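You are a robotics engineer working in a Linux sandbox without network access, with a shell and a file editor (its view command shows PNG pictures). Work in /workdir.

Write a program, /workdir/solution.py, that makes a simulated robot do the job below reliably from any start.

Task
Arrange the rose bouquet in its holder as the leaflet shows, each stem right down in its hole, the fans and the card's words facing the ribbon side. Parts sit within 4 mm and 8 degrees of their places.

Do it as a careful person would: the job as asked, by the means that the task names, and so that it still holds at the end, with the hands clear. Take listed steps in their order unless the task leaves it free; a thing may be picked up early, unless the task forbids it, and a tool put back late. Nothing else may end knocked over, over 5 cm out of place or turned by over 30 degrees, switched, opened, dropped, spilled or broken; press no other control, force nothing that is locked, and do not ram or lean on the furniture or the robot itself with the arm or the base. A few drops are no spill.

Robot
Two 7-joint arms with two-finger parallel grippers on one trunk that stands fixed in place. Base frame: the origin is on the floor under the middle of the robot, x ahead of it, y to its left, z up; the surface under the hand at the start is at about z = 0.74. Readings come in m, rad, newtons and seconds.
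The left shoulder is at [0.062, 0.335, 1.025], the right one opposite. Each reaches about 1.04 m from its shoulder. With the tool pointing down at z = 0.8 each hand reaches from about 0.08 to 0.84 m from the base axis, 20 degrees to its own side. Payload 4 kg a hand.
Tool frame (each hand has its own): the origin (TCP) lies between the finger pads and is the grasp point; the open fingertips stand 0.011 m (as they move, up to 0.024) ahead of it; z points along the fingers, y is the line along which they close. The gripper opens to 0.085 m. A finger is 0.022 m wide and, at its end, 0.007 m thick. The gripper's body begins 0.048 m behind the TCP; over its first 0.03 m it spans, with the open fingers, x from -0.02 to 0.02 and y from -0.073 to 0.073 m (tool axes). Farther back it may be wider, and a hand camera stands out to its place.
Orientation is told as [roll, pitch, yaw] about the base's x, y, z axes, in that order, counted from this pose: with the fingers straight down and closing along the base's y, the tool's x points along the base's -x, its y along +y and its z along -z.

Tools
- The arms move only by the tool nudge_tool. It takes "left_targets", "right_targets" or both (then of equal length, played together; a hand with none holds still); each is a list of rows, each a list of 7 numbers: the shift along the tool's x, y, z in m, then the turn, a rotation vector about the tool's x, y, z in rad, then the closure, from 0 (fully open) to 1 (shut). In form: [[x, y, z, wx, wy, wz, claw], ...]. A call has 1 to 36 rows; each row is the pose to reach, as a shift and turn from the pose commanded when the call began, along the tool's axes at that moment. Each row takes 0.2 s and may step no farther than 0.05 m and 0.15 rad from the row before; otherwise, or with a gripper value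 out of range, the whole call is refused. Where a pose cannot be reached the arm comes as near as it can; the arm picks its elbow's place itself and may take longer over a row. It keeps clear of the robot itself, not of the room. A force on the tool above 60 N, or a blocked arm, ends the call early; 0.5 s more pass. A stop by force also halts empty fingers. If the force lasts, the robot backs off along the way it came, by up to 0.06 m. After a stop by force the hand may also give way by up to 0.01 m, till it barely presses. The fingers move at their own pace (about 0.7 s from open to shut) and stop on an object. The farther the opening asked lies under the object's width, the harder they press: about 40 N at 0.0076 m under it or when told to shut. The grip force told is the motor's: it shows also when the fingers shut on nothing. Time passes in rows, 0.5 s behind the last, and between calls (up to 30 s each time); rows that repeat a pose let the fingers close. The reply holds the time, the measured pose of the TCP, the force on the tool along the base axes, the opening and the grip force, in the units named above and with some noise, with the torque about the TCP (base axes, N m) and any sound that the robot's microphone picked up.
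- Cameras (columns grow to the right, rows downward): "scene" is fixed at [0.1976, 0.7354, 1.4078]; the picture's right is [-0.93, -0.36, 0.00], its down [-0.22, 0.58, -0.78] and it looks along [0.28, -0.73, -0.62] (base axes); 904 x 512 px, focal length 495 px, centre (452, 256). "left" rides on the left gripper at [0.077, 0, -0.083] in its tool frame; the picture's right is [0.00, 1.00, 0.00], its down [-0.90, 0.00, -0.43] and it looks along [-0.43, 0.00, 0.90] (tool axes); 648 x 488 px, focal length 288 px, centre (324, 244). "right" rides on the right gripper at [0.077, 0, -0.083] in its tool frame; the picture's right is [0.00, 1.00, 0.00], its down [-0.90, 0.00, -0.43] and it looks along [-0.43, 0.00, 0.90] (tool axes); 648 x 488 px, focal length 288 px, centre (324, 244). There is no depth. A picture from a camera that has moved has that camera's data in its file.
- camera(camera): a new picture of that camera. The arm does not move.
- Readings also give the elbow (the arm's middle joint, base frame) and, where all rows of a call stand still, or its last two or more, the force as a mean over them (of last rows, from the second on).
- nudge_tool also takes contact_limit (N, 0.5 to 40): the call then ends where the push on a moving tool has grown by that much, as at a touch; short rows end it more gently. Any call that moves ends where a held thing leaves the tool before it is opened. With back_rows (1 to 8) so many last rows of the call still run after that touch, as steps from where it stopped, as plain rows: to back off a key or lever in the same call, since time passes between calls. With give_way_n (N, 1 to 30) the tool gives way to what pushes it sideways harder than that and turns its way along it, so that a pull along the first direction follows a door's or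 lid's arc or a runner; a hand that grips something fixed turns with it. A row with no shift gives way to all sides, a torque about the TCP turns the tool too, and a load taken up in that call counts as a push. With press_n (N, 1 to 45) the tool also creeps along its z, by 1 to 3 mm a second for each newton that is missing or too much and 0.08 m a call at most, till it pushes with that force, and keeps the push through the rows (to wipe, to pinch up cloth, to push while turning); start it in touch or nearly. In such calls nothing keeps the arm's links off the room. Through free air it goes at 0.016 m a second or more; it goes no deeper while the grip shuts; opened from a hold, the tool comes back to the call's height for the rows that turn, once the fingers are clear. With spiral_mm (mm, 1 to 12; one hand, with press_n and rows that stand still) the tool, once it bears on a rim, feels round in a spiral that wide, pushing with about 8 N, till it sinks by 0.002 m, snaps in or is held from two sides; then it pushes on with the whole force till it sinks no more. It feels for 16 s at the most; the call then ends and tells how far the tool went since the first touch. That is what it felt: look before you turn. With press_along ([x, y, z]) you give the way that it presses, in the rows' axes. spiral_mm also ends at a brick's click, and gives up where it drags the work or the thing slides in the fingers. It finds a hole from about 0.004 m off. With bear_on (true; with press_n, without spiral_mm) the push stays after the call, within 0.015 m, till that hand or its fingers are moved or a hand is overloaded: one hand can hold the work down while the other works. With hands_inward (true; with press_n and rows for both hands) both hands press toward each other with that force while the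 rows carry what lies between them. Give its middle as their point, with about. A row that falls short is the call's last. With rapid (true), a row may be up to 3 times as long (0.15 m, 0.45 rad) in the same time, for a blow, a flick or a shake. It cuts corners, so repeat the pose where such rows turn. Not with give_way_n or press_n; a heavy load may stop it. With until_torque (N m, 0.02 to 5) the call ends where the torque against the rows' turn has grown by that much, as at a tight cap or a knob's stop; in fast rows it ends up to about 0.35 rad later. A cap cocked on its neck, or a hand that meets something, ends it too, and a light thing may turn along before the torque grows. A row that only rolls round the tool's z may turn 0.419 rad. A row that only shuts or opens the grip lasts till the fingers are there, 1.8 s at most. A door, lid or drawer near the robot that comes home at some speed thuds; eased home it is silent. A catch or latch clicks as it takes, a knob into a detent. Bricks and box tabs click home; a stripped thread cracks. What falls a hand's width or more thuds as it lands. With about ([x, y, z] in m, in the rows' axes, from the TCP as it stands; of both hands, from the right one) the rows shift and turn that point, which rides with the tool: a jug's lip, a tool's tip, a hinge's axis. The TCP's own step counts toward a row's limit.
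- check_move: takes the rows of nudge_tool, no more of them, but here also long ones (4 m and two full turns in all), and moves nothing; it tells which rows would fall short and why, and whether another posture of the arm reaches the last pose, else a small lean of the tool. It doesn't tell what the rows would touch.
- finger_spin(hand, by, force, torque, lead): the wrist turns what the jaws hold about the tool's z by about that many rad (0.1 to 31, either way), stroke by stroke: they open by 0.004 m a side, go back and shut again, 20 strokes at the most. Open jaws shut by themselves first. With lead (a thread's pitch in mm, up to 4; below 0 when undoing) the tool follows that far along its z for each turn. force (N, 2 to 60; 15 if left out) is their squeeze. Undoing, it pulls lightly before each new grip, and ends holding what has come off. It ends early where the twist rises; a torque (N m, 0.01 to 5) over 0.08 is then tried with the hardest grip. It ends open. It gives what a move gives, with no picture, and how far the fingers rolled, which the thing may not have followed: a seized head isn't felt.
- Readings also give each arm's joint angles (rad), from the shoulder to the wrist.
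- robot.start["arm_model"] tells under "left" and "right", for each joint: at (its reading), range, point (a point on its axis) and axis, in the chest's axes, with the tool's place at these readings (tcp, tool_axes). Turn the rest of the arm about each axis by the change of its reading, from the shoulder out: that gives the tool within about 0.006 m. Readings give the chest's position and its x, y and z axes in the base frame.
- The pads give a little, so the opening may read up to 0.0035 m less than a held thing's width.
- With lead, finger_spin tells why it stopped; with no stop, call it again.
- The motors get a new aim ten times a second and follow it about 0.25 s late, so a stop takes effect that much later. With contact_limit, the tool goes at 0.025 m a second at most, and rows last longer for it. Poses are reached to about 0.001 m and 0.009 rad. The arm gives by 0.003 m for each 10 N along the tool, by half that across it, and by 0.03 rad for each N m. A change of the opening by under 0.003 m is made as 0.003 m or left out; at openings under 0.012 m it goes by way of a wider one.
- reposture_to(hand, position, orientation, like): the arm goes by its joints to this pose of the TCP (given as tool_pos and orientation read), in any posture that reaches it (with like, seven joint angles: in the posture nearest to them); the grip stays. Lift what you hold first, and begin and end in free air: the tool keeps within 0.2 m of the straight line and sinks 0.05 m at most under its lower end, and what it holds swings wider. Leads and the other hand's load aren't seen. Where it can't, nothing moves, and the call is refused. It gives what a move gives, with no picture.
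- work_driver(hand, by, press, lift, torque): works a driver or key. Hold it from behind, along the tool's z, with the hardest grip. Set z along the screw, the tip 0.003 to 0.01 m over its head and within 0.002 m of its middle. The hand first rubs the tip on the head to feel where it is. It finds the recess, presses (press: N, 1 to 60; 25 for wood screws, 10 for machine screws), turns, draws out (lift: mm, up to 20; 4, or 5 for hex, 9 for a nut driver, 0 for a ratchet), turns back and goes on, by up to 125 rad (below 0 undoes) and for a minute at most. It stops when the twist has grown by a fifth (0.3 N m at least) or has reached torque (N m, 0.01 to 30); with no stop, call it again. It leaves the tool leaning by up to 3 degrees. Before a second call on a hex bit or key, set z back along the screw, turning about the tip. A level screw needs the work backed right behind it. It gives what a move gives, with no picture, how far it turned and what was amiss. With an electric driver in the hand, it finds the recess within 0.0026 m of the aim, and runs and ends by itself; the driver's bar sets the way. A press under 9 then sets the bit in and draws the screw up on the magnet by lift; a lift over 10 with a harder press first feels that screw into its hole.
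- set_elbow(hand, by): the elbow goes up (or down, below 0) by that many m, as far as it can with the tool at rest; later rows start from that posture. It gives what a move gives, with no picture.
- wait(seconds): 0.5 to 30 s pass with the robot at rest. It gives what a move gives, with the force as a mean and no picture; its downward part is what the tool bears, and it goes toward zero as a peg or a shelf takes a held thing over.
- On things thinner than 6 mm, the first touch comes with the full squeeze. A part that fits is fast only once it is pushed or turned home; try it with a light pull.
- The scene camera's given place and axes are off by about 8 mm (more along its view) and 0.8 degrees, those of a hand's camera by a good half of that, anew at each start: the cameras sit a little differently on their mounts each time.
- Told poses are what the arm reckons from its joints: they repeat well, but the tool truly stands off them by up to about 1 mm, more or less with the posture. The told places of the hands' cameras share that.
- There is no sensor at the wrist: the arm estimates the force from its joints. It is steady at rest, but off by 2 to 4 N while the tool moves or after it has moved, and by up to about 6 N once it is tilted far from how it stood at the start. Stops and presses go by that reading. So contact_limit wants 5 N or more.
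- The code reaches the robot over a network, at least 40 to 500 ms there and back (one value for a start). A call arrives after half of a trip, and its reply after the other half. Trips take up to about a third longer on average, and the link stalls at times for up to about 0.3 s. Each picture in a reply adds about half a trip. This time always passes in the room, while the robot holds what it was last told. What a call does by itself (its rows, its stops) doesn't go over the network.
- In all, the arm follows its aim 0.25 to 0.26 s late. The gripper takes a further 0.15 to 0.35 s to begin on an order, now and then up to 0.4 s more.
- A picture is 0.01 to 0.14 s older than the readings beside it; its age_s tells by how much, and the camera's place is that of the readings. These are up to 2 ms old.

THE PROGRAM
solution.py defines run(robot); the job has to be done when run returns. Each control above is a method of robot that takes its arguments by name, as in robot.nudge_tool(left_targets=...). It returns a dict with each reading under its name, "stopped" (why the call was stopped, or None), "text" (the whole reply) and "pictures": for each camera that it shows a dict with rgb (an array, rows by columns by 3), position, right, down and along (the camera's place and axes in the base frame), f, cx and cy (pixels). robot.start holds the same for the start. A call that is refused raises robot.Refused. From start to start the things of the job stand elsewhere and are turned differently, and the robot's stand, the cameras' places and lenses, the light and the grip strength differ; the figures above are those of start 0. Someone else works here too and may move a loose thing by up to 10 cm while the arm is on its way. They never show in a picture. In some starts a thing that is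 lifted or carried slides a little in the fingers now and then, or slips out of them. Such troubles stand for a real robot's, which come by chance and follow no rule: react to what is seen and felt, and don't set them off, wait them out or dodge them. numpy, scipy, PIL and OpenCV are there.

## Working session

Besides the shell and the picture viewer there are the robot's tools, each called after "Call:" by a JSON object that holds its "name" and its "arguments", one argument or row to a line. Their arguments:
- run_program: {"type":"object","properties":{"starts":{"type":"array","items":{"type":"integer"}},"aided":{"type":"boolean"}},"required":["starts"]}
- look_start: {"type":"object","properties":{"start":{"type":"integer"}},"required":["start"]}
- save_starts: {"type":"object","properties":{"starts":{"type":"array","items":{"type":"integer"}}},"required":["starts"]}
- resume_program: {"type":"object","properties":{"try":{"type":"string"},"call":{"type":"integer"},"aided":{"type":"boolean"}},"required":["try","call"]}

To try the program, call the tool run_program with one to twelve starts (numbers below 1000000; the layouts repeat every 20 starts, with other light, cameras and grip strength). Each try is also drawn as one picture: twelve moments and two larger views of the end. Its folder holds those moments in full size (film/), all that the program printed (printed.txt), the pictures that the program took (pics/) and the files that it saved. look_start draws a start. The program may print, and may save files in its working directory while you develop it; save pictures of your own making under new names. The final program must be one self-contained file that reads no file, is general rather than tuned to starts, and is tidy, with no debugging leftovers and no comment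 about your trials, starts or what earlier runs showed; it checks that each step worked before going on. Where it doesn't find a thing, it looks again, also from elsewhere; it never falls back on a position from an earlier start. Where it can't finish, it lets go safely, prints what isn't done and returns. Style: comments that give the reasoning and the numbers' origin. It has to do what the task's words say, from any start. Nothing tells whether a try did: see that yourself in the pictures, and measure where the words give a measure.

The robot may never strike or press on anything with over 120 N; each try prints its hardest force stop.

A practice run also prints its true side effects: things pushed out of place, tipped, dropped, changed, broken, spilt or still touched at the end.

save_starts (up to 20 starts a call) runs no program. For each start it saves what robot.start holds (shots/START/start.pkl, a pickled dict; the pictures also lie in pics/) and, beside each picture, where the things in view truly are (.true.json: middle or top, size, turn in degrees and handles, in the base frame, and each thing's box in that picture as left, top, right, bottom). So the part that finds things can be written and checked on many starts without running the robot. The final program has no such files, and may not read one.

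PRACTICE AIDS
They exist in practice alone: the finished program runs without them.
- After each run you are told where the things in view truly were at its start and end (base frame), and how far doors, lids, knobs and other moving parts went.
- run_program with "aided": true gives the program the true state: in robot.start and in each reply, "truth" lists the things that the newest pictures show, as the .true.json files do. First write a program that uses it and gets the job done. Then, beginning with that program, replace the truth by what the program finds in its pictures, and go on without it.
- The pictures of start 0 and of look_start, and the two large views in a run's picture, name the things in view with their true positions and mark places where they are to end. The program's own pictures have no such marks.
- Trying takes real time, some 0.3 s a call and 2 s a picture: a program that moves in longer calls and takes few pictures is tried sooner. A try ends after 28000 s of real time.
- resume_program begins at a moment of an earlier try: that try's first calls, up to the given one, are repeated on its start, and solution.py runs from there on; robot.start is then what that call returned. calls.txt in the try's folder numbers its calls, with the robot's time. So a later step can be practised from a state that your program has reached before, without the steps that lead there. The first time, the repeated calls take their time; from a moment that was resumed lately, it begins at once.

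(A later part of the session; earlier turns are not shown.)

```bash
cd /workdir && sed -n 1,300p src/e_survey.py
```

```text
# ----------------------------------------------------------------------------------------------
# Finding the things in a set of pictures
# ----------------------------------------------------------------------------------------------

WOOD_TINT = np.array([0.18, -0.28])      # the table's log(red / green) and log(blue / green) in white light
NEUTRAL = 128                            # evidence is kept in bytes, from 0 (against) to 255 (for)
STEM_AXES = np.array([frame(way) for way in sphere(1500)])      # 5 degrees apart
FALLEN_AXES = np.array([frame(way, np.cross(Z, way)) for way in sphere(9000) if abs(way[2]) < 0.8])      # 2 degrees apart, x level


def ramp(values, zero, one):
    return np.clip((values - zero) / (one - zero), 0, 1)


def tints(view):
    """log(red / green), log(blue / green) and the brightness: the first two don't change in a shadow."""
    light = cv2.GaussianBlur(view.rgb.astype(np.float32), (0, 0), 0.7) + 4
    red, green, blue = cv2.split(np.log(light))
    return red - green - view.arm.cast[0], blue - green - view.arm.cast[1], light.max(2)


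def balance(arm, views):
    """Finds the camera's colour cast from the table, which fills most of each picture."""
    arm.cast, found = np.zeros(2, np.float32), []
    for view in views:
        red, blue, bright = (part[:280] for part in tints(view))
        wood = (red > 0.05) & (red < 0.45) & (blue < -0.13) & (blue > -0.7) & (bright > 100) & (bright < 245)
        if wood.sum() > 5000:
            found.append([np.median(red[wood]), np.median(blue[wood])])
    if found:
        arm.cast = (np.median(found, 0) - WOOD_TINT).astype(np.float32)


def cover(view, solids, margin):
    """The pixels that the solids cover, and a margin round them."""
    mask, to_camera = np.zeros(view.rgb.shape[:2], np.uint8), inverse(view.place)
    for solid in solids:
        points = solid.skin(max(solid.half.min() * 0.7, solid.half.max() / 6) if solid.is_round else 0.06)
        points = points[carry(to_camera, points)[:, 2] > 0.02]
        if len(points) > 2:
            cv2.fillConvexPoly(mask, cv2.convexHull(np.round(view.project(points)).astype(np.int32)), 1)
    return cv2.dilate(mask, np.ones((2 * margin + 1,) * 2, np.uint8)) > 0


def crimson_share(red, blue, bright):
    return ramp(red, 0.3, 0.5) * ramp(blue, -0.4, -0.25) * ramp(bright, 14, 30)


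def colour_evidence(view):
    """For each colour a map of what each pixel says about a thing of that colour being in line with it.

    Bare wood speaks against it. Another colour does so only weakly, since that may be a thing in front,
    and green hardly at all, since every rose is partly behind its own leaves.
    """
    red, blue, bright = tints(view)
    lit = ramp(bright, 14, 30)
    pale = ramp(np.abs(red - 0.03), 0.13, 0.08) * ramp(blue, -0.19, -0.11) * ramp(bright, 30, 50)
    green = ramp(red, 0.06, -0.16) * ramp(blue, -0.1, -0.2) * lit
    shares = {
        "green": green,
        "sage": green * ramp(blue, -0.52, -0.36),
        "red": ramp(red, 0.8, 1.4) * lit,
        "crimson": crimson_share(red, blue, bright),
        "pink": ramp(blue - 0.15 * red, -0.12, 0) * ramp(red, 0.06, 0.16) * ramp(red, 1.1, 0.8) * ramp(bright, 35, 55),
        "white": pale,
        "gold": ramp(blue + red, -0.22, -0.5) * ramp(red, -0.08, 0.02) * lit,
    }
    wood = ramp(red, 0, 0.1) * ramp(red, 0.55, 0.4) * ramp(blue, -0.1, -0.17) * ramp(bright, 25, 45)
    against = np.maximum(wood, 0.3 - 0.22 * green)
    maps = {colour: share - (1 - share) * against for colour, share in shares.items()}
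    maps["wood"] = 2 * ramp(blue - red, -0.26, -0.36) * wood - np.maximum(wood, ramp(blue - red, -0.36, -0.26))
    pine = np.log(bright) - 2 * blue             # the rails are lighter and yellower than their board
    maps["pine"] = wood * np.clip(3 * (pine - cv2.blur(pine * wood, (45, 45)) / (cv2.blur(wood, (45, 45)) + 1e-3)), -1, 1)
    hidden = cover(view, view.robot_parts, 7)
    return {colour: (NEUTRAL + 127 * layer * ~hidden).astype(np.uint8) for colour, layer in maps.items()}


def change_evidence(views, contrast):
    """For pictures from a camera that stood still: maps of what is in one of them and not in most others.
    What is crimson is kept apart, since the narrow end of a fan's leaf would pass for its stick."""
    logs = np.log(np.array([cv2.GaussianBlur(view.rgb, (0, 0), 0.6) for view in views], np.float32) + 12)
    changes = logs - np.median(logs, 0)
    changes -= np.median(changes[:, ::8, ::8], (1, 2), keepdims=True)      # the exposure may differ
    leaves = [crimson_share(*tints(view)) for view in views]
    return [{"change": (255 * ramp(change / contrast, 0.22, 1) * (1 - leaf)).astype(np.uint8), "crimson": (255 * leaf).astype(np.uint8)}
            for change, leaf in zip(length(changes), leaves)]


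class Survey:
    """Pictures of one state of the table. A thing is where its marks meet their colours in all of them."""

    def __init__(self, views, maps=None, firm=()):
        self.views = views
        self.firm = list(firm)      # the solids that a flower may lie on, and can't lie in
        self.maps = maps or [colour_evidence(view) for view in views]
        self.blurred = {}
        self.random = np.random.default_rng(0)

    def of(self, thing, solids):
        """The part of the survey that has a free sight of the thing past these solids."""
        chosen = [n for n, view in enumerate(self.views) if view.sees(thing.middle, solids)]
        return Survey([self.views[n] for n in chosen], [self.maps[n] for n in chosen], self.firm)

    def draft(self):
        """A copy, in which things can be explained away for the time being."""
        return Survey(self.views, [{colour: layer.copy() for colour, layer in maps.items()} for maps in self.maps], self.firm)

    def confine(self, table):
        """Leaves only what is seen against the table: walls and floor are as pale as a white rose."""
        top = Solid.box((0.004, TABLE_DEPTH - 0.01), (0.01, TABLE_WIDTH - 0.01), (0, 0.001)).at(table.place)
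        self.blurred = {}
        for view, maps in zip(self.views, self.maps):
            beyond = ~cover(view, [top], 0)
            for layer in maps.values():
                layer[beyond] = NEUTRAL

    def explain(self, solids, colours, margin=2, hides_wood=False):
        """Takes what a known thing shows out of the evidence, so that nothing else is built on it."""
        self.blurred = {}
        for view, maps in zip(self.views, self.maps):
            mask = np.flatnonzero(cover(view, solids, margin))
            for colour, layer in maps.items():
                part = layer.ravel()[mask]
                known = NEUTRAL if colour in colours else np.maximum(part, NEUTRAL)
                layer.ravel()[mask] = known if hides_wood else np.where(part < 50, part, known)

    def explain_leaflet(self, leaflet):
        self.explain([picture.at(leaflet.place) for picture in LEAFLET_PRINT], LEAFLET.colours, 2, True)
        self.explain(leaflet.solids(), {"white"}, 3, True)

    def sample(self, colour, blur, points):
        """The evidence of each view at the points (two leading axes), from -1 to 1. In a coarse search,
        with much blur, votes against count little: they would drown thin things."""
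        lowest = 100 if blur >= 2 and colour not in ("wood", "pine") else 0
        points, votes = points.astype(np.float32), np.full((len(self.views),) + points.shape[:2], NEUTRAL, np.uint8)
        probes = points.reshape(-1, 3)[::points.size // 300 + 1]
        for number, view in enumerate(self.views):
            if view.shows(probes).any():
                key = number, colour, blur
                if key not in self.blurred:
                    self.blurred[key] = cv2.GaussianBlur(np.maximum(self.maps[number][colour], lowest), (0, 0), blur)
                votes[number] = cv2.remap(self.blurred[key], view.project(points), None, cv2.INTER_LINEAR, borderValue=NEUTRAL)
        return (votes.astype(np.float32) - NEUTRAL) / 127

    def votes(self, mark, blur, places):
        """What each view says of each point of a mark, at each pose. A flat mark seen edge on tells nothing."""
        votes = self.sample(mark.colour, blur, carry(places, mark.points))
        if mark.flat:
            sights = unit(np.array([view.eye for view in self.views])[:, None] - carry(places, mark.points.mean(0)))
            votes *= ramp(np.abs((sights * places[:, :3, 1]).sum(-1, keepdims=True)), 0.08, 0.35)
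        return votes

    def rate(self, marks, blur, places):
        """How well each pose suits a thing with these marks: the sum of the views' votes."""
        return np.concatenate([sum(mark.weight * self.votes(mark, blur, part).mean(2).sum(0) for mark in marks)
                               for part in np.array_split(places, len(places) // 1500 + 1)]) / sum(abs(mark.weight) for mark in marks)

    def agreement(self, marks, place):
        """How far the pixels that say anything about the thing are for it, from -1 to 1."""
        votes = [mark.weight * self.votes(mark, 0.3, place[None]) for mark in marks]
        said = sum(np.abs(vote).mean((1, 2)).sum() + 0.3 * abs(mark.weight) for mark, vote in zip(marks, votes))
        return float(sum(vote.mean((1, 2)).sum() for vote in votes) / said)

    def verdict(self, kind, marks, place):
        """The score of a thing. That of a part on a stem is told by its top, for which the stem can vouch
        if the top is half hidden."""
        if not kind.bare:
            return self.agreement(marks, place)
        top = self.agreement(marks[:1], place)
        stem = ramp(self.agreement(marks[1:], place), 0.6, 0.85) if marks[1:] else 0
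        return max(top, min(2 * top + 0.4 * stem, self.agreement(marks[:2], place)))

    def refine(self, kind, place, shift, twist, marks=None, about=None):
        """Climbs from a pose to the best one near by. `shift` and `twist` are the first steps along
        and about the base's axes; a zero keeps that freedom fixed."""
        marks, about = marks or kind.marks, kind.middle if about is None else about
        spread = np.diag(np.r_[np.ones(3) * shift, np.ones(3) * twist])
        ground = [solid for solid in self.firm if kind.bare and solid.distance(carry(place, kind.middle)) < 0.04]
        for blur in [2.5] * 4 + [1] * 7:
            steps = self.random.normal(size=(100, 6)) @ spread
            steps[0] = 0
            pivot = carry(place, about)
            places = pose(pivot + steps[:, :3], turn(steps[:, 3:])) @ shifted(place, -pivot)
            sunk = -clearance(carry(places, marks[0].points[::2]), ground, 0)
            best = steps[np.argsort(self.rate(marks, blur, places) - 300 * sunk)[-12:]]
            step = best.mean(0)
            place = pose(pivot + step[:3], turn(step[3:])) @ shifted(place, -pivot)
            sizes, ways = np.linalg.eigh(0.35 * spread.T @ spread + 0.65 * best.T @ best / len(best))
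            spread = (ways * np.sqrt(np.maximum(sizes, 0))).T
        return Thing(kind, place, self.verdict(kind, marks, place))

    def best_of(self, fits, marks=None):
        fits = [fit for fit in fits if fit]
        if not fits:
            return None
        ratings = self.rate(marks or fits[0].kind.marks, 1, np.array([fit.place for fit in fits]))
        # What is seen often gathers many votes even if it only half fits, so the score counts too.
        return fits[np.argmax([max(rating, 0.01) * fit.score * abs(fit.score) for rating, fit in zip(ratings, fits)])]

    def peaks(self, colour, heights, blur, apart, count):
        """The points within the arms' reach where most pictures agree on a colour."""
        points = lattice(np.arange(0.2, 0.88, 0.007), np.arange(-0.8, 0.72, 0.007), heights)
        strength = np.concatenate([self.sample(colour, blur, part[None]).sum(0)[0]
                                   for part in np.array_split(points, len(points) // 20000 + 1)])
        points, strength, found = points[strength > 0], strength[strength > 0], []
        while len(points) and len(found) < count:
            found.append(points[np.argmax(strength)])
            keep = length(points - found[-1]) > apart
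            points, strength = points[keep], strength[keep]
        return np.reshape(found, (-1, 3))

    def find_level(self, kind, spots, yaws, blur, tries=4):
        """The best fit of a thing that stands level, from a search over these spots and turns."""
        if not len(spots):
            return None
        places = pose(spots[:, None], turn(np.outer(yaws, Z))).reshape(-1, 4, 4)
        coarse = [replace(mark, points=mark.points[::len(mark.points) // 20 + 1]) for mark in kind.marks]
        ratings, fits = self.rate(coarse, blur, places), []
        for _ in range(tries):
            best = places[np.argmax(ratings)]
            fits.append(self.refine(kind, best, [0.006, 0.006, 0], [0, 0, 0.05]))
            ratings[(length(places[:, :3, 3] - best[:3, 3]) < 0.03) & (places[:, :3, 0] @ best[:3, 0] > 0.9)] = -np.inf
        return self.best_of(fits)

    def stood(self, thing, holes):
        """The thing fitted anew with its tip in the hole under it, or None if it can't be standing in one."""
        gaps = length((holes + thing.kind.middle - thing.middle) * [1, 1, thing.kind in ROSES])
        if gaps.min() > 0.022:
            return None
        kind, place = thing.kind, pose(holes[np.argmin(gaps)], frame(Z, thing.place[:3, 0]))
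        # Against green foam a stem tells nothing, and no hole has more than 8 degrees of play.
        fit = self.refine(kind, place, 0, [0.03, 0.03, 0.05], kind.marks[:1] if kind in ROSES else None, 0 * Z)
        place = fit.place if fit.axis[2] > np.cos(8 * DEG) else place
        return Thing(kind, place, self.verdict(kind, kind.marks, place), standing=True)

    def oddness(self, kind, places, heads):
        """What speaks against each pose of a flower, in votes: a stem that runs through a firm thing or
        through one of these heads, and less, one whose lower half rests on nothing."""
        stems = carry(places, np.outer(np.linspace(0, kind.size - 0.035, 9), Z))
        through = sum(length(stems - head).min(1) < 0.014 for head in heads)
        return (10 * ramp(clearance(stems, self.firm, 0), -0.004, -0.010) + 5 * through
                + len(self.views) / 12 * ramp(clearance(stems[:, :6], self.firm, 0.03), 0.012, 0.028))

    def pointing(self, thing, marks, heads, known=()):
        """A flower whose middle is known, fitted in the likeliest of its directions, or a known one. Next
        to a thin stem the first search is coarse, so several of its results are followed up."""
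        kind, starts = thing.kind, list(known)
        places = pose(thing.middle - STEM_AXES @ kind.middle, STEM_AXES)
        ratings = self.rate(marks, 2, places) - self.oddness(kind, places, heads)
        for _ in range(4):
            starts.append(places[np.argmax(ratings)])
            ratings[STEM_AXES[:, :, 2] @ starts[-1][:3, 2] > np.cos(11 * DEG)] = -np.inf
        fits = [self.refine(kind, place, 0.002, 0.04) for place in starts]
        places = np.array([fit.place for fit in fits])
        merits = self.rate(kind.marks, 0.7, places) - self.oddness(kind, places, heads)
        return fits[np.argmax(merits)], merits.max()

    def slide(self, thing):
        """The best pose along the thing's own axis, with either end first."""
        flips = [thing.place, thing.place @ pose(thing.kind.size * Z, turn(np.pi * X))]
        places = np.vstack([flip @ pose(np.outer(np.arange(-0.09, 0.09, 0.003), Z)) for flip in flips])
        return places[np.argmax(self.rate(thing.kind.marks, 1.5, places))]

    def refit(self, thing, heads=()):
        """A part that is known roughly, fitted anew."""
        kind = thing.kind
        if thing.standing:
            return self.stood(replace(thing, place=pose(thing.place[:3, 3], frame(Z, thing.place[:3, 0]))), thing.place[None, :3, 3])
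        fit = self.refine(kind, thing.place, 0.003, 0.04)
        if kind in ROSES:
            return self.pointing(fit, kind.marks[1:3], heads, [thing.place])[0]
        return self.best_of([fit, self.refine(kind, self.slide(fit), 0.002, 0.02)]) if kind is EUCALYPTUS else fit

    # ---- the single things; each finder returns its best guess, and the score tells how good it is

    def find_table(self):
        spots = lattice(np.arange(0.1, 0.42, 0.01), np.arange(-1, -0.55, 0.01), TABLE)
        return self.find_level(TABLE_TOP, spots, np.arange(-6, 7, 2) * DEG, 4)

    def find_leaflet(self):
        spots = lattice(np.arange(0.45, 0.9, 0.012), np.arange(-0.3, 0.3, 0.03), TABLE)
        return self.find_level(LEAFLET, spots, np.arange(-40, 41, 4) * DEG, 4)

    def find_board(self, kind, side):
        """One of the boards, which lies on this side of the robot."""
        spots = lattice(np.arange(0.3, 0.7, 0.009), side * np.arange(0.05, 0.54, 0.012), TABLE)
        board = self.find_level(kind, spots, np.arange(-24, 25, 4) * DEG, 3)
        return replace(board, place=self.by_empty_holes(board))

    def by_empty_holes(self, board):
        """A board's pose, shifted so that its holes meet the dark dots on the level of their mouths."""
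        spots = np.vstack([view.on_level(dark_dots(view), TABLE + board.kind.mouths[0, 2]) for view in self.views])
        offsets = ((carry(inverse(board.place), spots)[:, None] - board.kind.mouths) * [1, 1, 0]).reshape(-1, 3)
        offsets = offsets[length(offsets) < 0.007]
        alike = max(length(offsets[:, None] - offsets) < 0.002, key=sum, default=[])
        return board.place @ pose(offsets[alike].mean(0)) if sum(alike) >= 3 else board.place

    def find_holder(self):
```

```bash
cd /workdir && sed -n 300,560p src/e_survey.py
```

```text
    def find_holder(self):
        spots = self.peaks("crimson", TABLE + 0.02, 22, 0.03, 10)
        spots = (spots[:, None] * [1, 1, 0] + lattice([-0.01, 0.01], [-0.01, 0.01], TABLE)).reshape(-1, 3)
        return self.find_level(HOLDER, spots, np.arange(0, 360, 6) * DEG, 4)

    def find_card(self, holes):
        """The card, standing in one of these holes. It may lean by the play in its hole."""
        leans = [0 * Z] + [0.045 * heading(azimuth) for azimuth in np.arange(6) * np.pi / 3]
        axes = (turn(leans)[:, None] @ turn(np.outer(np.arange(-180, 0, 10) * DEG, Z))).reshape(-1, 3, 3)
        places = pose(holes[:, None], axes)
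        ratings = np.array([self.rate(CARD.marks, 2, row) for row in places])
        return self.best_of([replace(self.refine(CARD, places[n, np.argmax(ratings[n])], 0, [0.02, 0.02, 0.08], about=0 * Z), standing=True)
                             for n in np.argsort(ratings.max(1))[-4:]])

    def find_fan(self):
        """A fan that stands. Both its sides look alike; the one toward the robot is taken as its front."""
        spots = self.peaks("crimson", BOARD + 0.16, 3, 0.009, 300)
        found = self.find_level(FAN, spots - 0.16 * Z, np.arange(-180, 0, 10) * DEG, 2.5, 16)
        return found and replace(self.refine(FAN, found.place, [0.002, 0.002, 0], 0.03), standing=True)

    def find_fallen(self, kind, roll):
        """The card or a fan, lying on the table or across other things, with its sheet rolled by about this
        angle from the level. The sheet tells where it is, and a finer search for its gold which way it points."""
        def laid(middle, axes, marks, blur):
            places = pose(middle - axes @ kind.middle, axes @ turn(roll * Z))
            places = places[places[:, 2, 3] > TABLE - 0.012]
            return places[np.argmax(self.rate(marks, blur, places))]

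        sheet, gold = kind.marks[0], [mark for mark in kind.marks if mark.colour == "gold"]
        spots = self.peaks(sheet.colour, np.arange(0.743, 0.86, 0.009), 3, 0.015, 14)
        fits = [self.refine(kind, laid(spot, FALLEN_AXES[::13], kind.marks, 3), 0.008, 0.08) for spot in spots]
        fits = sorted(fits, key=lambda fit: -self.rate([sheet], 1, fit.place[None])[0])[:5]
        marks = [replace(mark, weight=3 * mark.weight) if mark in gold else mark for mark in kind.marks]
        fits += [self.refine(kind, laid(fit.middle, FALLEN_AXES, marks, 1.5), 0.002, 0.02, marks) for fit in fits]
        fits = [self.refine(kind, fit.place, 0.002, 0.03, marks) for fit in fits]
        # Much that is white or red could pass for the sheet, but has no gold in the right place.
        return self.best_of([fit for fit in fits if self.agreement(gold, fit.place) > 0.25], marks)

    def find_heads(self, kind, count, holes):
        """Rose heads of a colour. Each one is taken out of the evidence before the next is sought."""
        colour = kind.marks[0].colour
        ball = [Mark(colour, 1, sphere(40) * 0.0165 + kind.middle), Mark(colour, 0.3, sphere(8) * 0.007 + kind.middle)]
        heads = []
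        for _ in range(count):
            places = pose(self.peaks(colour, np.arange(0.758, 0.92, 0.009), 5, 0.014, 10) - kind.middle)
            best = places[np.argsort(self.rate(ball, 2, places))[-3:]] if len(places) else []
            head = self.best_of([self.refine(kind, place, 0.004, 0, ball) for place in best], ball)
            if not head or head.score < 0.1:
                break
            heads.append(self.stood(head, holes) or head)
            # Where the light is strong, a pink head looks white.
            self.explain([Solid.rod(0.0195, 0.078, 0.110).at(head.place)], {colour, "white"}, 0)
        return heads

    def find_stems(self, heads, middles):
        """Gives each head its stem. The clearest comes first, so that it can be explained before the next."""
        def guess(head):
            return self.pointing(head, head.kind.marks[1:3], middles[length(middles - head.middle) > 0.001])

        for head in sorted(heads, key=lambda head: -guess(head)[1]):
            yield guess(head)[0]

    def find_sprig(self, holes, heads):
        fits = []
        for spot in self.peaks("sage", np.arange(0.755, 0.95, 0.009), 3, 0.025, 5):
            fit = self.refit(self.pointing(Thing(EUCALYPTUS, pose(spot - EUCALYPTUS.middle)), EUCALYPTUS.marks, heads)[0])
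            fits.append(self.stood(fit, holes) if abs(fit.axis[2]) > 0.95 else fit)       # it can be upright only in a hole
        fits = [fit for fit in fits if fit and fit.score > 0]
        return max(fits, default=None, key=lambda fit: self.rate(EUCALYPTUS.marks, 1, fit.place[None]) * fit.score
                   - (not fit.standing) * self.oddness(EUCALYPTUS, fit.place[None], heads))

    def find_upright_strip(self, kind, holes):
        """A strip by the row of holes in its top."""
        own, best, found = np.array(STRIP_HOLES[kind]), 1.5, None
        for (a, b), (first, second) in itertools.product(itertools.combinations(holes, 2), itertools.combinations(own, 2)):
            if abs(second - first - length(b - a)) < 0.002:
                gaps = length((a + np.outer(own - first, unit(b - a)))[:, None] - holes)
                met = gaps.min(1) < 0.004
                along, middle = np.polyfit(own[met], holes[gaps.argmin(1)[met]], 1)
                place = pose(middle, frame(Z - along * along[2], along))
                # A part of a longer row has holes where this strip would have none.
                on_it = (np.abs(carry(inverse(place), holes)) < [0.115, 0.005, 0.005]).all(1).sum()
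                score = self.agreement(kind.marks, place)
                merit = 2 * met.sum() - on_it + 6 * (score - 0.8)
                if merit > best and middle[2] - kind.size > TABLE - 0.005:
                    best, found = merit, Thing(kind, place, score)
        return found

    def find_toppled_strip(self, kind, known):
        """A strip by its outline: near a known pose or level on any face if that fits, or else leaning on something."""
        centre, half = kind.solids[0].place[:3, 3], kind.solids[0].half
        spots = self.peaks("green", np.arange(0.762, 0.86, 0.012), 7, 0.012, 30)
        if not len(spots):
            return None
        fits, yaws = [], spun(np.arange(0, 180, 8) * DEG)
        coarse = [replace(mark, points=mark.points[::4]) for mark in kind.marks]
        for up, height in zip(np.eye(3), half):
            places = pose(np.array([[*spot[:2], ground + height] for spot in spots for ground in (TABLE, BOARD)]))
            places = (places[:, None] @ yaws @ pose(axes=frame(up).T) @ pose(-centre)).reshape(-1, 4, 4)
            fits.append(self.refine(kind, places[np.argmax(self.rate(coarse, 3, places))], [0.008, 0.008, 0.002], [0, 0, 0.06], about=centre))
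        leaning = (pose(spots[:4])[:, None] @ pose(axes=Rotation.random(800, 0).as_matrix()) @ pose(-centre)).reshape(-1, 4, 4)
        starts = [fit.place for fit in fits] + list(leaning[np.argsort(self.rate(coarse, 3, leaning))[-3:]])
        level = self.best_of(fits)
        free = [self.refine(kind, self.refine(kind, place, 0.008, 0.15, about=centre).place, 0.002, 0.04, about=centre) for place in starts]
        free = self.best_of([fit for fit in free if clearance(fit.solids()[0].skin(0.02)[None], self.firm)[0] > -0.006])
        kept = self.best_of([self.refine(kind, place, 0.001, 0.01, about=centre) for place in known])
        fit = max([(fit.score + odds, fit) for fit, odds in ((kept, 0.05), (level, 0), (free, -0.05)) if fit], key=lambda pair: pair[0])[1]
        # Its top is the face that shows holes; if none does, it is the lowest one.
        rolls = np.arange(0, 2 * np.pi, np.pi / 2 if half[1] == half[2] else np.pi)
        places = fit.place @ pose(centre, turn(np.outer(rolls, X))) @ pose(-centre)
        votes = -1.5 * places[:, 2, 2]
        for view in self.views:
            holes, dots = view.project(carry(places, np.outer(STRIP_HOLES[kind], X))), dark_dots(view)
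            facing = np.einsum("ni,ni->n", unit(view.eye - places[:, :3, 3]), places[:, :3, 2]) > 0.1
            votes += facing * (length(holes[:, :, None] - dots).min(2, initial=99) < 6).sum(1)
        return replace(fit, place=places[np.argmax(votes)])

    def words_in_front(self, card):
        """Above zero if the card's words are on the side that this pose takes for its front, below
        zero if they are on the other. They vary the brightness by a tenth and more; its back is blank."""
        points, vote = carry(card, lattice(np.linspace(-0.018, 0.018, 24), 0, np.linspace(0.129, 0.151, 14))), 0
        for view in self.views:
            facing = unit(points.mean(0) - view.eye) @ card[:3, 1]
            if abs(facing) > 0.25 and view.sees(points.mean(0), []):
                grey = cv2.remap(view.rgb[..., 1], view.project(points[None].astype(np.float32)), None, cv2.INTER_LINEAR)
                vote += facing * np.clip(grey.std() / (grey.mean() + 1) - 0.05, -0.04, 0.04)
        return vote

    def find_held(self, kind, grip):
        """The pose of a held part from its bare stem, in maps of change that are placed in the tool's frame.

        The arms disagree by up to 3 mm on where the hand is. That shifts the stem to the same side
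        in all pictures, whereas its true offset turns with the wrist; so both are found together.
        """
        hold, gripped = inverse(grip.place), grip.place[2, 3] + grip.place[2, 2] * (fingertip(grip.width) - 0.011)
        seen = min(kind.bare - 0.006, gripped - 0.012, 0.08)
        marks = [Mark("change", 1, sleeve(0, 0.005, seen, 6)), Mark("change", -0.6, sleeve(0.006, 0.002, seen - 0.005, 6)),
                 Mark("change", 0.2, sleeve(0, 0.001, 0.006, 1)), Mark("change", -0.2, sleeve(0, -0.006, -0.001, 1))]
        if kind is FAN:
            marks += [Mark("crimson", 0.5, sleeve(0, 0.046, 0.056, 2)), Mark("crimson", -0.5, sleeve(0, 0.034, 0.044, 2))]
        pivot = carry(hold, gripped * Z)      # it can have pivoted in the grip, and a sheet can have slid far
        free = np.array([0.1, 1, 0.1] if grip.width <= STEM else [1, 1, 1])      # what is thin stays flat between the pads
        places = pose(pivot, turn(lattice(np.arange(-12, 13, 1.5), np.arange(-45, 46, 1.5), 0) * free * DEG)) @ shifted(hold, -pivot)
        places = np.vstack([places @ pose(-slide * Z) for slide in ((0, 0.015, 0.03) if kind in SHEETS else (0,))])
        middle, fits = self.views[0].middle, []
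        aside = unit(np.subtract(*self.views[0].project(np.outer([0, 0.1], Z))))[::-1] * [1, -1]
        for pixels in range(-6, 7):
            for view in self.views:
                view.middle = middle + pixels * aside
            best = places[np.argmax(self.rate(marks[:2], 2, places))]
            slides = best @ pose(np.outer(np.arange(-0.02, 0.02, 0.002), Z))
            best = slides[np.argmax(self.rate(marks, 1, slides))]
            for shift, twist in ((0.0015, 0.03), (0.0005, 0.01)):
                best = self.refine(kind, best, shift, twist * free, marks, seen / 2 * Z).place
            # All pictures but one must show the stem end at the same point.
            before, beyond = (self.sample("change", 0.7, carry(best[None], sleeve(0, *span, 1))).mean((1, 2)) > 0
                              for span in ((0.003, 0.009), (-0.009, -0.003)))
            score = self.agreement(marks[:1], best) * ((before & ~beyond).sum() >= len(self.views) - 1)
            # The stem tells nothing of the turn about itself; the pads set that.
            fits.append((self.rate(marks, 1, best[None])[0], Thing(kind, pose(best[:3, 3], frame(best[:3, 2], hold[:3, 0])), score)))
        return max(fits, key=lambda fit: fit[0])[1]

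    def holes(self):
        """The places of the dark dots on green that three or more pictures agree on."""
        rays = []
        for view, maps in zip(self.views, self.maps):
            dots = dark_dots(view)
            round_about = cv2.blur(maps["green"], (13, 13))[dots[:, 1].astype(int), dots[:, 0].astype(int)]
            rays.append(view.rays(dots[round_about > 200]))
        eyes, guesses = np.array([view.eye for view in self.views]), [np.zeros((0, 3))]
        for i, k in itertools.combinations(range(len(eyes)), 2):
            a, b = np.repeat(rays[i], len(rays[k]), 0), np.tile(rays[k], (len(rays[i]), 1))
            normal = np.cross(a, b)
            reach = (np.cross(eyes[k] - eyes[i], b) * normal).sum(1) / np.maximum(length(normal), 0.01) ** 2
            points = eyes[i] + a * reach[:, None]
            meet = (np.abs(unit(normal) @ (eyes[k] - eyes[i])) < 0.003) & (length(normal) > 0.2)
            guesses.append(points[meet & (points[:, 2] > TABLE) & (points[:, 2] < 0.9)])
        guesses, found = np.vstack(guesses), []
        while len(guesses):
            misses = [np.c_[length(np.cross((guesses - eye)[:, None], ways)), np.ones(len(guesses))]
                      for eye, ways in zip(eyes, rays)]
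            support = np.maximum(1 - (np.array([miss.min(1) for miss in misses]) / 0.004) ** 2, 0)
            best = np.argmax(support.sum(0))
            if support[:, best].sum() < 2.3:
                break
            seen = [(n, np.argmin(misses[n][best])) for n in np.flatnonzero(support[:, best])]
            found.append(meeting_point([eyes[n] for n, _ in seen], [rays[n][m] for n, m in seen]))
            for n, m in seen:
                rays[n] = np.delete(rays[n], m, 0)
            guesses = guesses[support.sum(0) >= 2.3]
        return np.reshape(found, (-1, 3))


def held_strip_pitch(view, hold):
    """How far a held strip has pivoted, from the way the two edges of its top run together. None if
    they don't run along the pads: an edge can get lost against another strip."""
    light = np.log(cv2.GaussianBlur(view.rgb, (0, 0), 1).astype(np.float32) + 12)
    ends = view.project(carry(hold, np.outer([-0.092, 0.092], X)))
    rows, edges = np.linspace(*np.clip(ends[:, 1], 0, 420), 130).astype(int), []
    for side in (-1, 1):
        columns = int(view.middle[0]) + side * np.arange(12, 150)
        steps = length(np.gradient(light[rows][:, columns], axis=1))
        first = np.argmax(steps > 0.07, 1)[:, None]
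        weights = steps ** 2 * (np.abs(np.arange(len(columns)) - first - 1) <= 3) + 1e-9
        edge = weights @ columns / weights.sum(1)
        misses = np.abs(np.polyval(siegelslopes(edge, rows), rows) - edge)
        on_line = misses <= max(1, np.median(misses))
        ends = np.polyval(np.polyfit(rows[on_line], edge[on_line], 1), rows[[0, -1]])
        edges.append(view.rays(np.column_stack([ends, rows[[0, -1]]])))
    axis = unit(np.cross(np.cross(*edges[0]), np.cross(*edges[1])))
    if abs(axis[1]) > 0.01:
        return None
    return np.arctan(np.cross(hold[:3, 0], axis)[1] / (hold[:3, 0] @ axis))


def find_held_strip(view, kind, hold):
    """The pose of a held strip from its holes and edges, in a picture of the holding hand that is
    placed in the tool's frame. The strip pivots easily between the pads, and seldom slides: seen from
    one side, a slide toward the camera looks much like none."""
    holes, dots, pitch = np.outer(STRIP_HOLES[kind], X), dark_dots(view, 25), held_strip_pitch(view, hold)
    likely, spread = [0, 0, pitch or 0], [0.001, 0.003, 0.15 if pitch is None else 0.03]
    pivot = 0.0175 * Z        # the middle of where the pads touch it

    def misses(moves):
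        """Each hole's distance from the nearest dot in pixels, and how unlikely the move is."""
        places = pose(pivot + moves[..., :1] * X + moves[..., 1:2] * Z, turn(moves[..., 2:] * Y)) @ shifted(hold, -pivot)
        gaps = length(view.project(carry(places, holes))[..., None, :] - dots).min(-1, initial=8)
        return np.concatenate([gaps, 2 * np.arcsinh((moves - likely) / spread / 2)], -1), places

    moves = lattice(np.arange(-0.01, 0.0101, 0.001), np.arange(-0.016, 0.0121, 0.001), np.arange(-40, 41, 2) * DEG)
    best = moves[np.argmin(length(misses(moves)[0]))]
    gaps, place = misses(least_squares(lambda move: misses(move)[0], best, x_scale=[0.001, 0.001, 0.02]).x)
    return Thing(kind, place, float((gaps[:len(holes)] < 5).sum() >= 2))


def meeting_point(eyes, rays):
    """The point nearest to all these sight lines."""
    across = np.eye(3) - np.einsum("ni,nj->nij", rays, rays)
    return np.linalg.lstsq(across.sum(0), np.einsum("nij,nj->i", across, eyes), rcond=None)[0]


def dark_dots(view, largest=15):
    """The centres of dark spots that are lighter on all sides and under so many pixels across: holes."""
    grey = view.rgb[..., 1].astype(np.float32) + 4
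    core = cv2.GaussianBlur(grey, (0, 0), 1.2)
    ground = cv2.morphologyEx(cv2.GaussianBlur(grey, (0, 0), 0.8), cv2.MORPH_CLOSE,
                              cv2.getStructuringElement(cv2.MORPH_ELLIPSE, (largest, largest)))
    depth = 1 - core / ground
    labels, _ = ndimage.label(depth > 0.5 * np.maximum(cv2.dilate(depth, np.ones((9, 9))), 0.3))
    dots = []
    for number, (rows, columns) in enumerate(ndimage.find_objects(labels), 1):
        inside = min(rows.start, columns.start) > 3 and rows.stop < len(grey) - 3 and columns.stop < grey.shape[1] - 3
        high, wide = rows.stop - rows.start, columns.stop - columns.start
        if not inside or min(high, wide) < 2 or max(high, wide) > min(largest - 1, 2.5 * min(high, wide)):
            continue
        window = np.s_[rows.start - 2:rows.stop + 2, columns.start - 2:columns.stop + 2]
        peak = depth[window][labels[window] == number].max()
        if peak > 0.25 and np.isin(labels[window], (0, number)).all():
            row, column = ndimage.center_of_mass(np.maximum(depth[window] - 0.3 * peak, 0))
            dots.append([columns.start - 2 + column, rows.start - 2 + row])
    return np.reshape(dots, (-1, 2))
```

```bash
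cd /workdir && cat src/f_scene.py src/g_cell.py
```

```text
# ----------------------------------------------------------------------------------------------
# What is known to be where
# ----------------------------------------------------------------------------------------------

SHOULDERS = Solid.box((-0.3, 0.14), (-0.42, 0.42), (0.5, 1.1))
# Until the table has been seen, all of it is taken as occupied up to the height of the fans, and
# its far side up to that of the leaflet; beyond that come the walls.
UNSEEN = [Solid.box((0.15, 1.5), (-1.5, 1.5), (0.5, TABLE)), Solid.box((0.2, 1.1), (-0.7, 0.7), (TABLE, 0.97)),
          Solid.box((0.7, 1.1), (-0.7, 0.7), (TABLE, 1.02)), Solid.box((1.02, 1.5), (-1.5, 1.5), (0.5, 2.5)),
          Solid.box((-0.5, 1.5), (-1.5, -0.63), (0.5, 2.5))]


class Scene:
    def __init__(self):
        self.table = self.leaflet = self.holder = None
        self.boards = []
        self.slots = arrangement()
        self.loose = []        # the parts that are neither in their slots nor in a hand

    def parts(self):
        return self.loose + [slot.part for slot in self.slots if slot.part]

    def open_slots(self):
        return [slot for slot in self.slots if not slot.part]

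    def next_slots(self, kind=None):
        """The open slots of the earliest step, or of the earliest that needs this kind of part."""
        slots = [slot for slot in self.open_slots() if kind in (None, slot.kind)]
        return [slot for slot in slots if slot.step == slots[0].step]

    def open_holes(self):
        return [slot for slot in self.open_slots() if slot.depth and (not slot.foam or slot.foam.part)]

    def solids(self, *without):
        if not self.holder:
            return [SHOULDERS] + UNSEEN
        things = [self.table, self.leaflet, self.holder] + self.boards + self.parts()
        return [SHOULDERS] + [solid for thing in things if thing not in without for solid in thing.solids()]

    def base(self, slot):
        return slot.board or self.holder

    def missing(self):
        """How many parts of each kind are neither in their slots nor surely known to lie somewhere."""
        return (collections.Counter(slot.kind for slot in self.open_slots())
                - collections.Counter(part.kind for part in self.loose if part.certain))

    def goal(self, slot):
        """The pose of the slot's part when it is right down."""
        return self.base(slot).place @ pose(slot.mouth - slot.depth * Z)

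    def heads(self, without=None):
        return [part.middle for part in self.loose if part.kind in ROSES and part.certain and part is not without]

    def find_furniture(self, views):
        """Finds the table, the leaflet, the holder and the boards, or follows them if they are known."""
        survey = Survey(views)
        table = self.table or survey.find_table()
        survey.confine(table)
        leaflet = survey.find_leaflet()
        if self.holder:
            self.leaflet = leaflet if leaflet.score > 0.3 else self.leaflet
            survey.explain_leaflet(self.leaflet)
            for base in [self.holder] + self.boards:
                self.follow(survey, base)
            return
        survey.explain_leaflet(leaflet)
        found = table, leaflet, survey.find_holder(), survey.find_board(RACK, -1), survey.find_board(TRAY, 1)
        for kind, thing in zip((TABLE_TOP, LEAFLET, HOLDER, RACK, TRAY), found):
            if not thing or thing.score < 0.2:
                raise Setback(f"the {kind.name} is not to be seen")
        self.table, self.leaflet, self.holder, *self.boards = found

    def survey(self, views):
        survey = Survey(views, firm=self.solids(*[part for part in self.parts() if part.kind not in STRIPS]))
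        survey.confine(self.table)
        survey.explain_leaflet(self.leaflet)
        return survey

    # ---- the holder and the boards

    def put(self, base, place):
        """Takes note that the holder or a board is here, with all that stands in it."""
        floor = base.solids()[-1]
        for part in self.parts() if base is self.holder else self.loose:
            if part.standing and floor.distance(np.r_[part.place[:2, 3], TABLE]) < 0.015:
                part.place = place @ inverse(base.place) @ part.place
        base.place = place

    def looks(self, base):
        """The holder is taken as one thing with the strips in it, and with the roses, which hide much of it."""
        filled = [slot for slot in self.slots if slot.part and base is self.holder]
        edges = lattice(np.linspace(-0.1, 0.1, 9), [-0.019, 0.019], 0)
        marks = [Mark("green", 0.5, slot.mouth + edges) for slot in filled if slot.kind in STRIPS]
        for kind in ROSES:
            heads = [carry(inverse(base.place) @ slot.part.place, kind.marks[0].points[::3]) for slot in filled if slot.kind is kind]
            marks += [Mark(kind.marks[0].colour, 0.3 * len(heads), np.vstack(heads))] if heads else []
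        return replace(base.kind, marks=base.kind.marks + marks)

    def moved(self, survey, base):
        """The pose in which the holder or a board fits the pictures much better than in its known one, or None."""
        if not any(view.sees(base.middle, []) for view in survey.views):
            return None
        looks, place = self.looks(base), base.place
        steps, yaw = np.arange(-0.12, 0.125, 0.012), np.arctan2(place[1, 0], place[0, 0])
        here = survey.refine(looks, place, [0.002, 0.002, 0], [0, 0, 0.01])
        if here.score > 0.25 and length(here.middle - base.middle) < 0.005:
            return None
        found = survey.find_level(looks, place[:3, 3] + lattice(steps, steps, 0), yaw + np.arange(-42, 43, 6) * DEG, 4)
        corners = lattice([-0.1, 0.1], [-0.07, 0.07], 0)
        better = found.score > max(0.25 if base is self.holder else 0.4, survey.agreement(looks.marks, place) + 0.15)
        return found.place if better and length(carry(found.place, corners) - carry(place, corners)).max() > 0.005 else None

    def follow(self, survey, base):
        """Takes note if the holder or a board has moved, and returns whether it has."""
        place = self.moved(survey, base)
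        if place is not None:
            self.put(base, place)
        return place is not None

    def board_holes(self, kind=None):
        """The holes of the boards, as slots for a part of this kind."""
        return [Slot(0, f"part in the {board.kind.name}", kind, mouth, mouth[2] - (BOARD - TABLE), board=board)
                for board in self.boards for mouth in board.kind.mouths]

    def parking(self, kind):
        """Those of them that have nothing near them."""
        others, above = [solid for other in self.loose for solid in other.solids()], np.outer([0.03, 0.06, 0.1], Z)
        return [hole for hole in self.board_holes(kind) if clearance(carry(self.goal(hole), above)[None], others)[0] > 0.03]

    def measure_holes(self, survey):
        """Sets the holder by its sockets or other holes, and each open hole by its dark dot. Returns the slots that were seen."""
        self.put(self.holder, survey.refine(self.looks(self.holder), self.holder.place, [0.002, 0.002, 0], [0, 0, 0.01]).place)
        dots, found = [dark_dots(view) for view in survey.views], {}
        for slot in self.open_holes():
            mouth = carry(self.holder.place, slot.mouth)
            spots = [view.on_level(pixels, mouth[2]) for view, pixels in zip(survey.views, dots) if len(pixels)]
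            spots = np.reshape([some[np.argmin(length(some - mouth))] for some in spots], (-1, 3))
            spots = spots[length(spots - mouth) < 0.006]
            if len(spots):
                agreeing = length(spots - np.median(spots, 0)) < 0.0015
                if agreeing.any():
                    found[slot] = spots[agreeing].mean(0)
        sockets = [spot for slot, spot in found.items() if slot.kind is FAN]
        if len(sockets) == 2:
            axes = frame(Z, sockets[1] - sockets[0])
            self.put(self.holder, pose(np.mean(sockets, 0) - axes @ SOCKETS.mean(0), axes))
        elif found:
            shifts = [spot - carry(self.holder.place, slot.mouth) for slot, spot in found.items()]
            self.put(self.holder, shifted(self.holder.place, np.median(shifts, 0)))
        for slot, spot in found.items():
            slot.mouth = carry(inverse(self.holder.place), spot)
        return list(found)

    def fills(self, part, slot):
        """Whether the part is in this slot, by the task's measures. A flower may lean by the play in its hole."""
        off = inverse(self.goal(slot)) @ part.place
        facing = (off @ spun(np.array(part.kind.turns)))[:, 0, 0].max()
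        return (part.kind is slot.kind and (part.standing or not slot.depth) and length(off[:3, 3]) < 0.004
                and off[2, 2] > np.cos(12 * DEG) and (facing > np.cos(8 * DEG) or part.kind not in SHEETS + STRIPS))

    def check_slot(self, survey, slot, seen):
        """Whether the slot's part is to be seen in its place, or None if it is hidden."""
        part = slot.part
        if part.kind in STRIPS:
            holes = [other for other in self.slots if other.foam is slot]
            return any(hole.part for hole in holes) or sum(hole in seen for hole in holes) >= 2
        own = survey.of(part, self.solids(part))
        facing = [abs(unit(view.eye - part.middle) @ part.place[:3, 1]) for view in own.views]
        if not own.views or part.kind in SHEETS and max(facing) < 0.3:
            return None
        fit = own.refit(part)
        if fit.score < 0.1 or part.kind is CARD and own.words_in_front(fit.place) < -0.01:
            return False
        part.place = fit.place
        return True

    # ---- the loose parts

    def still_there(self, part, view):
        """Whether a picture from close by shows anything but bare wood where the part is thought to be.
        Its colour can't be asked for: the hand's shadow may turn it black."""
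        return Survey([view]).rate(part.kind.marks[:1], 1, part.place[None])[0] > -0.45

    def take_stock(self, survey, wanted, kinds=None):
        """Fits the wanted ones of the loose parts anew, and seeks those that are missing or in doubt: all,
        or those of these kinds. Each part that is settled is taken out of the evidence for the next."""
        holes = survey.holes() if any(slot.kind in STRIPS for slot in self.open_slots()) else None
        survey.explain(self.holder.solids()[:-1 if self.slots[2].part else None], HOLDER.colours)
        for part in self.parts():
            if part.certain and part not in wanted:
                survey.explain(part.solids(), part.kind.colours, 1)
        for part in sorted(wanted, key=lambda part: (not part.standing, part.kind in ROSES, -part.score)):
            own = survey.of(part, self.solids(part))
            if len(own.views) > 1 and part.kind in STRIPS:
                part.score = 0
            elif len(own.views) > 1:
                fit = own.refit(part, self.heads(part))
                if fit.certain:
                    part.place, part.score = fit.place, fit.score
                elif fit.score < 0.1 or not part.standing:      # one in a hole may just show poorly
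                    part.score = fit.score
            if part.certain:
                survey.explain(part.solids(), part.kind.colours, 0)
        missing = collections.Counter(kind for kind in self.missing().elements() if not kinds or kind in kinds)
        if missing:
            self.seek(survey, missing, holes)
        for part in self.loose:
            if part.kind is CARD and survey.words_in_front(part.place) < 0:
                part.place = part.place @ spun(np.pi)
        for slot in self.open_slots():
            slot.part = next((part for part in self.loose if part.certain and self.fills(part, slot)), None)
            self.loose = [part for part in self.loose if part is not slot.part]

    def seek(self, survey, missing, foam_holes):
        """The large things come first, since they could pass for the small ones and not the other way round."""
        holes = np.array([self.goal(slot)[:3, 3] for slot in self.board_holes() + self.open_holes()])

        def take(part, faint=False):
            """Lists a find in place of the nearest doubted part of its kind. A faint one is listed as in doubt."""
            own = part and survey.of(part, [])
            if not part or len(own.views) < 2:
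                return False
            part.score = own.verdict(part.kind, part.kind.marks, part.place)
            old = min((old for old in self.loose if old.kind is part.kind and not old.certain),
                      key=lambda old: length(old.middle - part.middle), default=None)
            if part.certain or faint and not old and part.score > part.kind.sure / 2:
                part.laid = old.laid if old else 0
                self.loose = [other for other in self.loose if other is not old] + [part]
                missing[part.kind] -= 1
                survey.explain(part.solids(), part.kind.colours, 2 if part.standing or part.kind in SHEETS else 0)
                survey.firm += part.solids() if part.kind in STRIPS else []
            return part.certain

        for kind in STRIPS[::-1]:
            if missing[kind] > 0:
                known = [solid for part in self.parts() if part.kind in STRIPS and part.certain for solid in part.solids()]
                take(survey.find_upright_strip(kind, foam_holes[clearance(foam_holes[:, None], known) > 0.006]))
        for kind in STRIPS[::-1]:
            if missing[kind] > 0:
                take(survey.find_toppled_strip(kind, [part.place for part in self.loose if part.kind is kind]))
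        for kind in [FAN] * missing[FAN] + [CARD] * missing[CARD]:
            upright = survey.find_fan() if kind is FAN else survey.find_card(holes)
            # One that lies is sought only when the roses are known, some of which could pass for it.
            plain = upright and upright.score > 0.75 or any(missing[other] > 0 for other in ROSES)
            take(upright if plain else survey.best_of([upright] + [survey.find_fallen(kind, roll) for roll in (0, np.pi / 2)]))
        draft = survey.draft()
        heads = [head for kind in ROSES if missing[kind] > 0 for head in draft.find_heads(kind, missing[kind], holes)]
        middles = np.reshape(self.heads() + [head.middle for head in heads], (-1, 3))
        for rose in heads:
            if rose.standing:
                take(rose)
        for rose in survey.find_stems([head for head in heads if not head.standing], middles):
            take(rose, faint=True)
        for _ in range(missing[EUCALYPTUS]):
            take(survey.find_sprig(holes, middles))


# ----------------------------------------------------------------------------------------------
# Moving about and looking
# ----------------------------------------------------------------------------------------------

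# A target is put 11 degrees beside the tool's z: in the middle of what the fingers leave free.
SIGHT = np.array([-np.sin(11 * DEG), 0, np.cos(11 * DEG)])


class Cell:
    """Both arms, and how they get about among the things on the table."""

    def __init__(self, robot):
        self.robot, self.scene = robot, Scene()
        readings = dict(robot.start)
        self.left, self.right = Arm(robot, "left", readings), Arm(robot, "right", readings)

    def other(self, arm):
        return self.right if arm is self.left else self.left

    def resting_posture(self, arm):
        """Drawn back and swung to the arm's own side, high over the table."""
        swing = np.sign(arm.shoulder[1] * arm.joint_axes[0, 2]) * 0.35
        return np.r_[swing, HIGH_POSTURE, np.clip(arm.angles[6], -2, 2)]

    def unfold(self):
        """Brings both arms from whatever posture they start in to the elbow-up one."""
        for arm in (self.right, self.left):
            arm.glide(shifted(arm.tool, Z * max(0, 1.12 - arm.tool[2, 3])))
            arm.reposture(self.resting_posture(arm))

    def reach(self, arm, goal, make_way=True):
        """Takes the arm to a posture, if there is a way; the other arm makes way if it has to."""
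        other = self.other(arm)
        way = None
        if arm.room(goal[None], other.solids())[0] > 0.03 or not make_way:
            way = arm.route(goal, self.scene.solids() + other.solids())
        if way is None and make_way and self.rest(other):
            way = arm.route(goal, self.scene.solids() + other.solids())
        if way is not None:
            arm.follow(way, self.scene.solids())
        return way is not None

    def travel(self, arm, goal, make_way=True):
        if not self.reach(arm, goal, make_way):
            arm.glide(shifted(arm.tool, Z * np.clip(1.1 - arm.tool[2, 3], 0, 0.04)), 0.005, contact_limit=TOUCH)
            raise Setback(f"no clear way for the {arm.side} arm")

    def rest(self, arm):
        posture = self.resting_posture(arm)
        return np.abs(posture - arm.angles).max() < 0.3 or self.reach(arm, posture, make_way=False)

    def begin(self, arm, visit):
        """Takes the arm to where a visit begins. Visits are planned with the other arm out of the way."""
        self.rest(self.other(arm))
        self.travel(arm, visit.posture)

    def snap(self, arm):
        picture = self.robot.camera(camera=arm.side)["pictures"][arm.side]
        own = [solid.at(arm.tool) for solid in finger_solids(arm.width) + HAND_SOLIDS[:1]]
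        own += arm.load.solids(arm.tool @ arm.hold) if arm.load else []
        return View(picture, arm, own + self.other(arm).solids())

    def viewpoint(self, arm, target, azimuth, slope, distance, solids):
        """A posture that looks at the target from about this side, slope and distance, or None.

        The picture is best upright, with the fingers beyond the target; where the arm can't do
        that, it is rolled, and then the viewpoint is shifted.
        """
        shifts = itertools.product((0, 0.2, -0.2, 0.4), (1, 0.85, 1.2, 1.4), (0, 0.3, -0.3), np.arange(-3, 5) * np.pi / 4)
        costs, tools = [], []
        for steeper, farther, aside, roll in shifts:
            outward = heading(azimuth + aside, min(slope + steeper, 1.55))
            axes = frame(-outward, -Z) @ turn(roll * Z) @ frame(SIGHT, X).T
            tools.append(pose(target + outward * distance * farther - axes @ CAMERA_PLACE, axes))
            costs.append(4 * abs(steeper) + 3 * abs(farther - 1) + 2 * abs(aside) + 0.35 * abs(roll))
        for batch in np.array_split(np.argsort(costs), 12):
            postures, reached = arm.solve(np.array(tools)[batch])
            if reached.any():
                postures, cost = postures[reached], np.array(costs)[batch][reached]
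                cost += 0.15 * np.abs(postures - arm.angles).max(1) + 100 * (arm.room(postures, solids) < 0.025)
                if cost.min() < 100:
                    return postures[np.argmin(cost)]
        return None

    def round_about(self, arm, target, slope, distance, count):
        """Sights from all sides of the target, turned so that the least is in their way."""
        solids = [solid for solid in self.scene.solids() if solid.distance(target) > 0.01]
        facing = np.arctan2(*(arm.shoulder - target)[1::-1])
        rings = [facing + (share + np.arange(count)) * 2 * np.pi / count for share in (0, 0.5, 0.25, 0.75)]
        azimuths = min(rings, key=lambda ring: sum(any(solid.hides(target + distance * heading(azimuth, slope), target)
                                                       for solid in solids) for azimuth in ring))
        return [(target, azimuth, slope, distance) for azimuth in azimuths]

    def look(self, arm, sights):
        """Pictures from these (target, azimuth, slope, distance), in the order that winds the wrist least.
        If the arm can't get two of them, the other one helps."""
        views = []
        for looker in (arm, self.other(arm)):
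            postures = [self.viewpoint(looker, *sight, self.scene.solids()) for sight in sights]
            postures = sorted((p for p in postures if p is not None), key=lambda p: p[6])
            if postures and abs(postures[-1][6] - looker.angles[6]) < abs(postures[0][6] - looker.angles[6]):
                postures.reverse()
            views += [self.snap(looker) for posture in postures if self.reach(looker, posture)]
            if len(views) > 1:
                return views
        raise Setback("neither camera can get a look")


def overview(middle, phase=0.0):
    """Sights that cover half the table. The slanting ones tell heights; the steep ones see between
    the things, and they aim apart, without which the camera's mount could not be told from them."""
    ring = [(middle, phase + n * np.pi / 3, 57 * DEG, 0.42) for n in range(6)]
    offsets = [[0.08, 0.13, 0], [-0.08, -0.13, 0], [0.1, -0.1, 0], [-0.1, 0.1, 0]]
    return ring + [(middle + offset, phase + azimuth * DEG, 80 * DEG, 0.38) for offset, azimuth in zip(offsets, (90, 270, 180, 0))]
```

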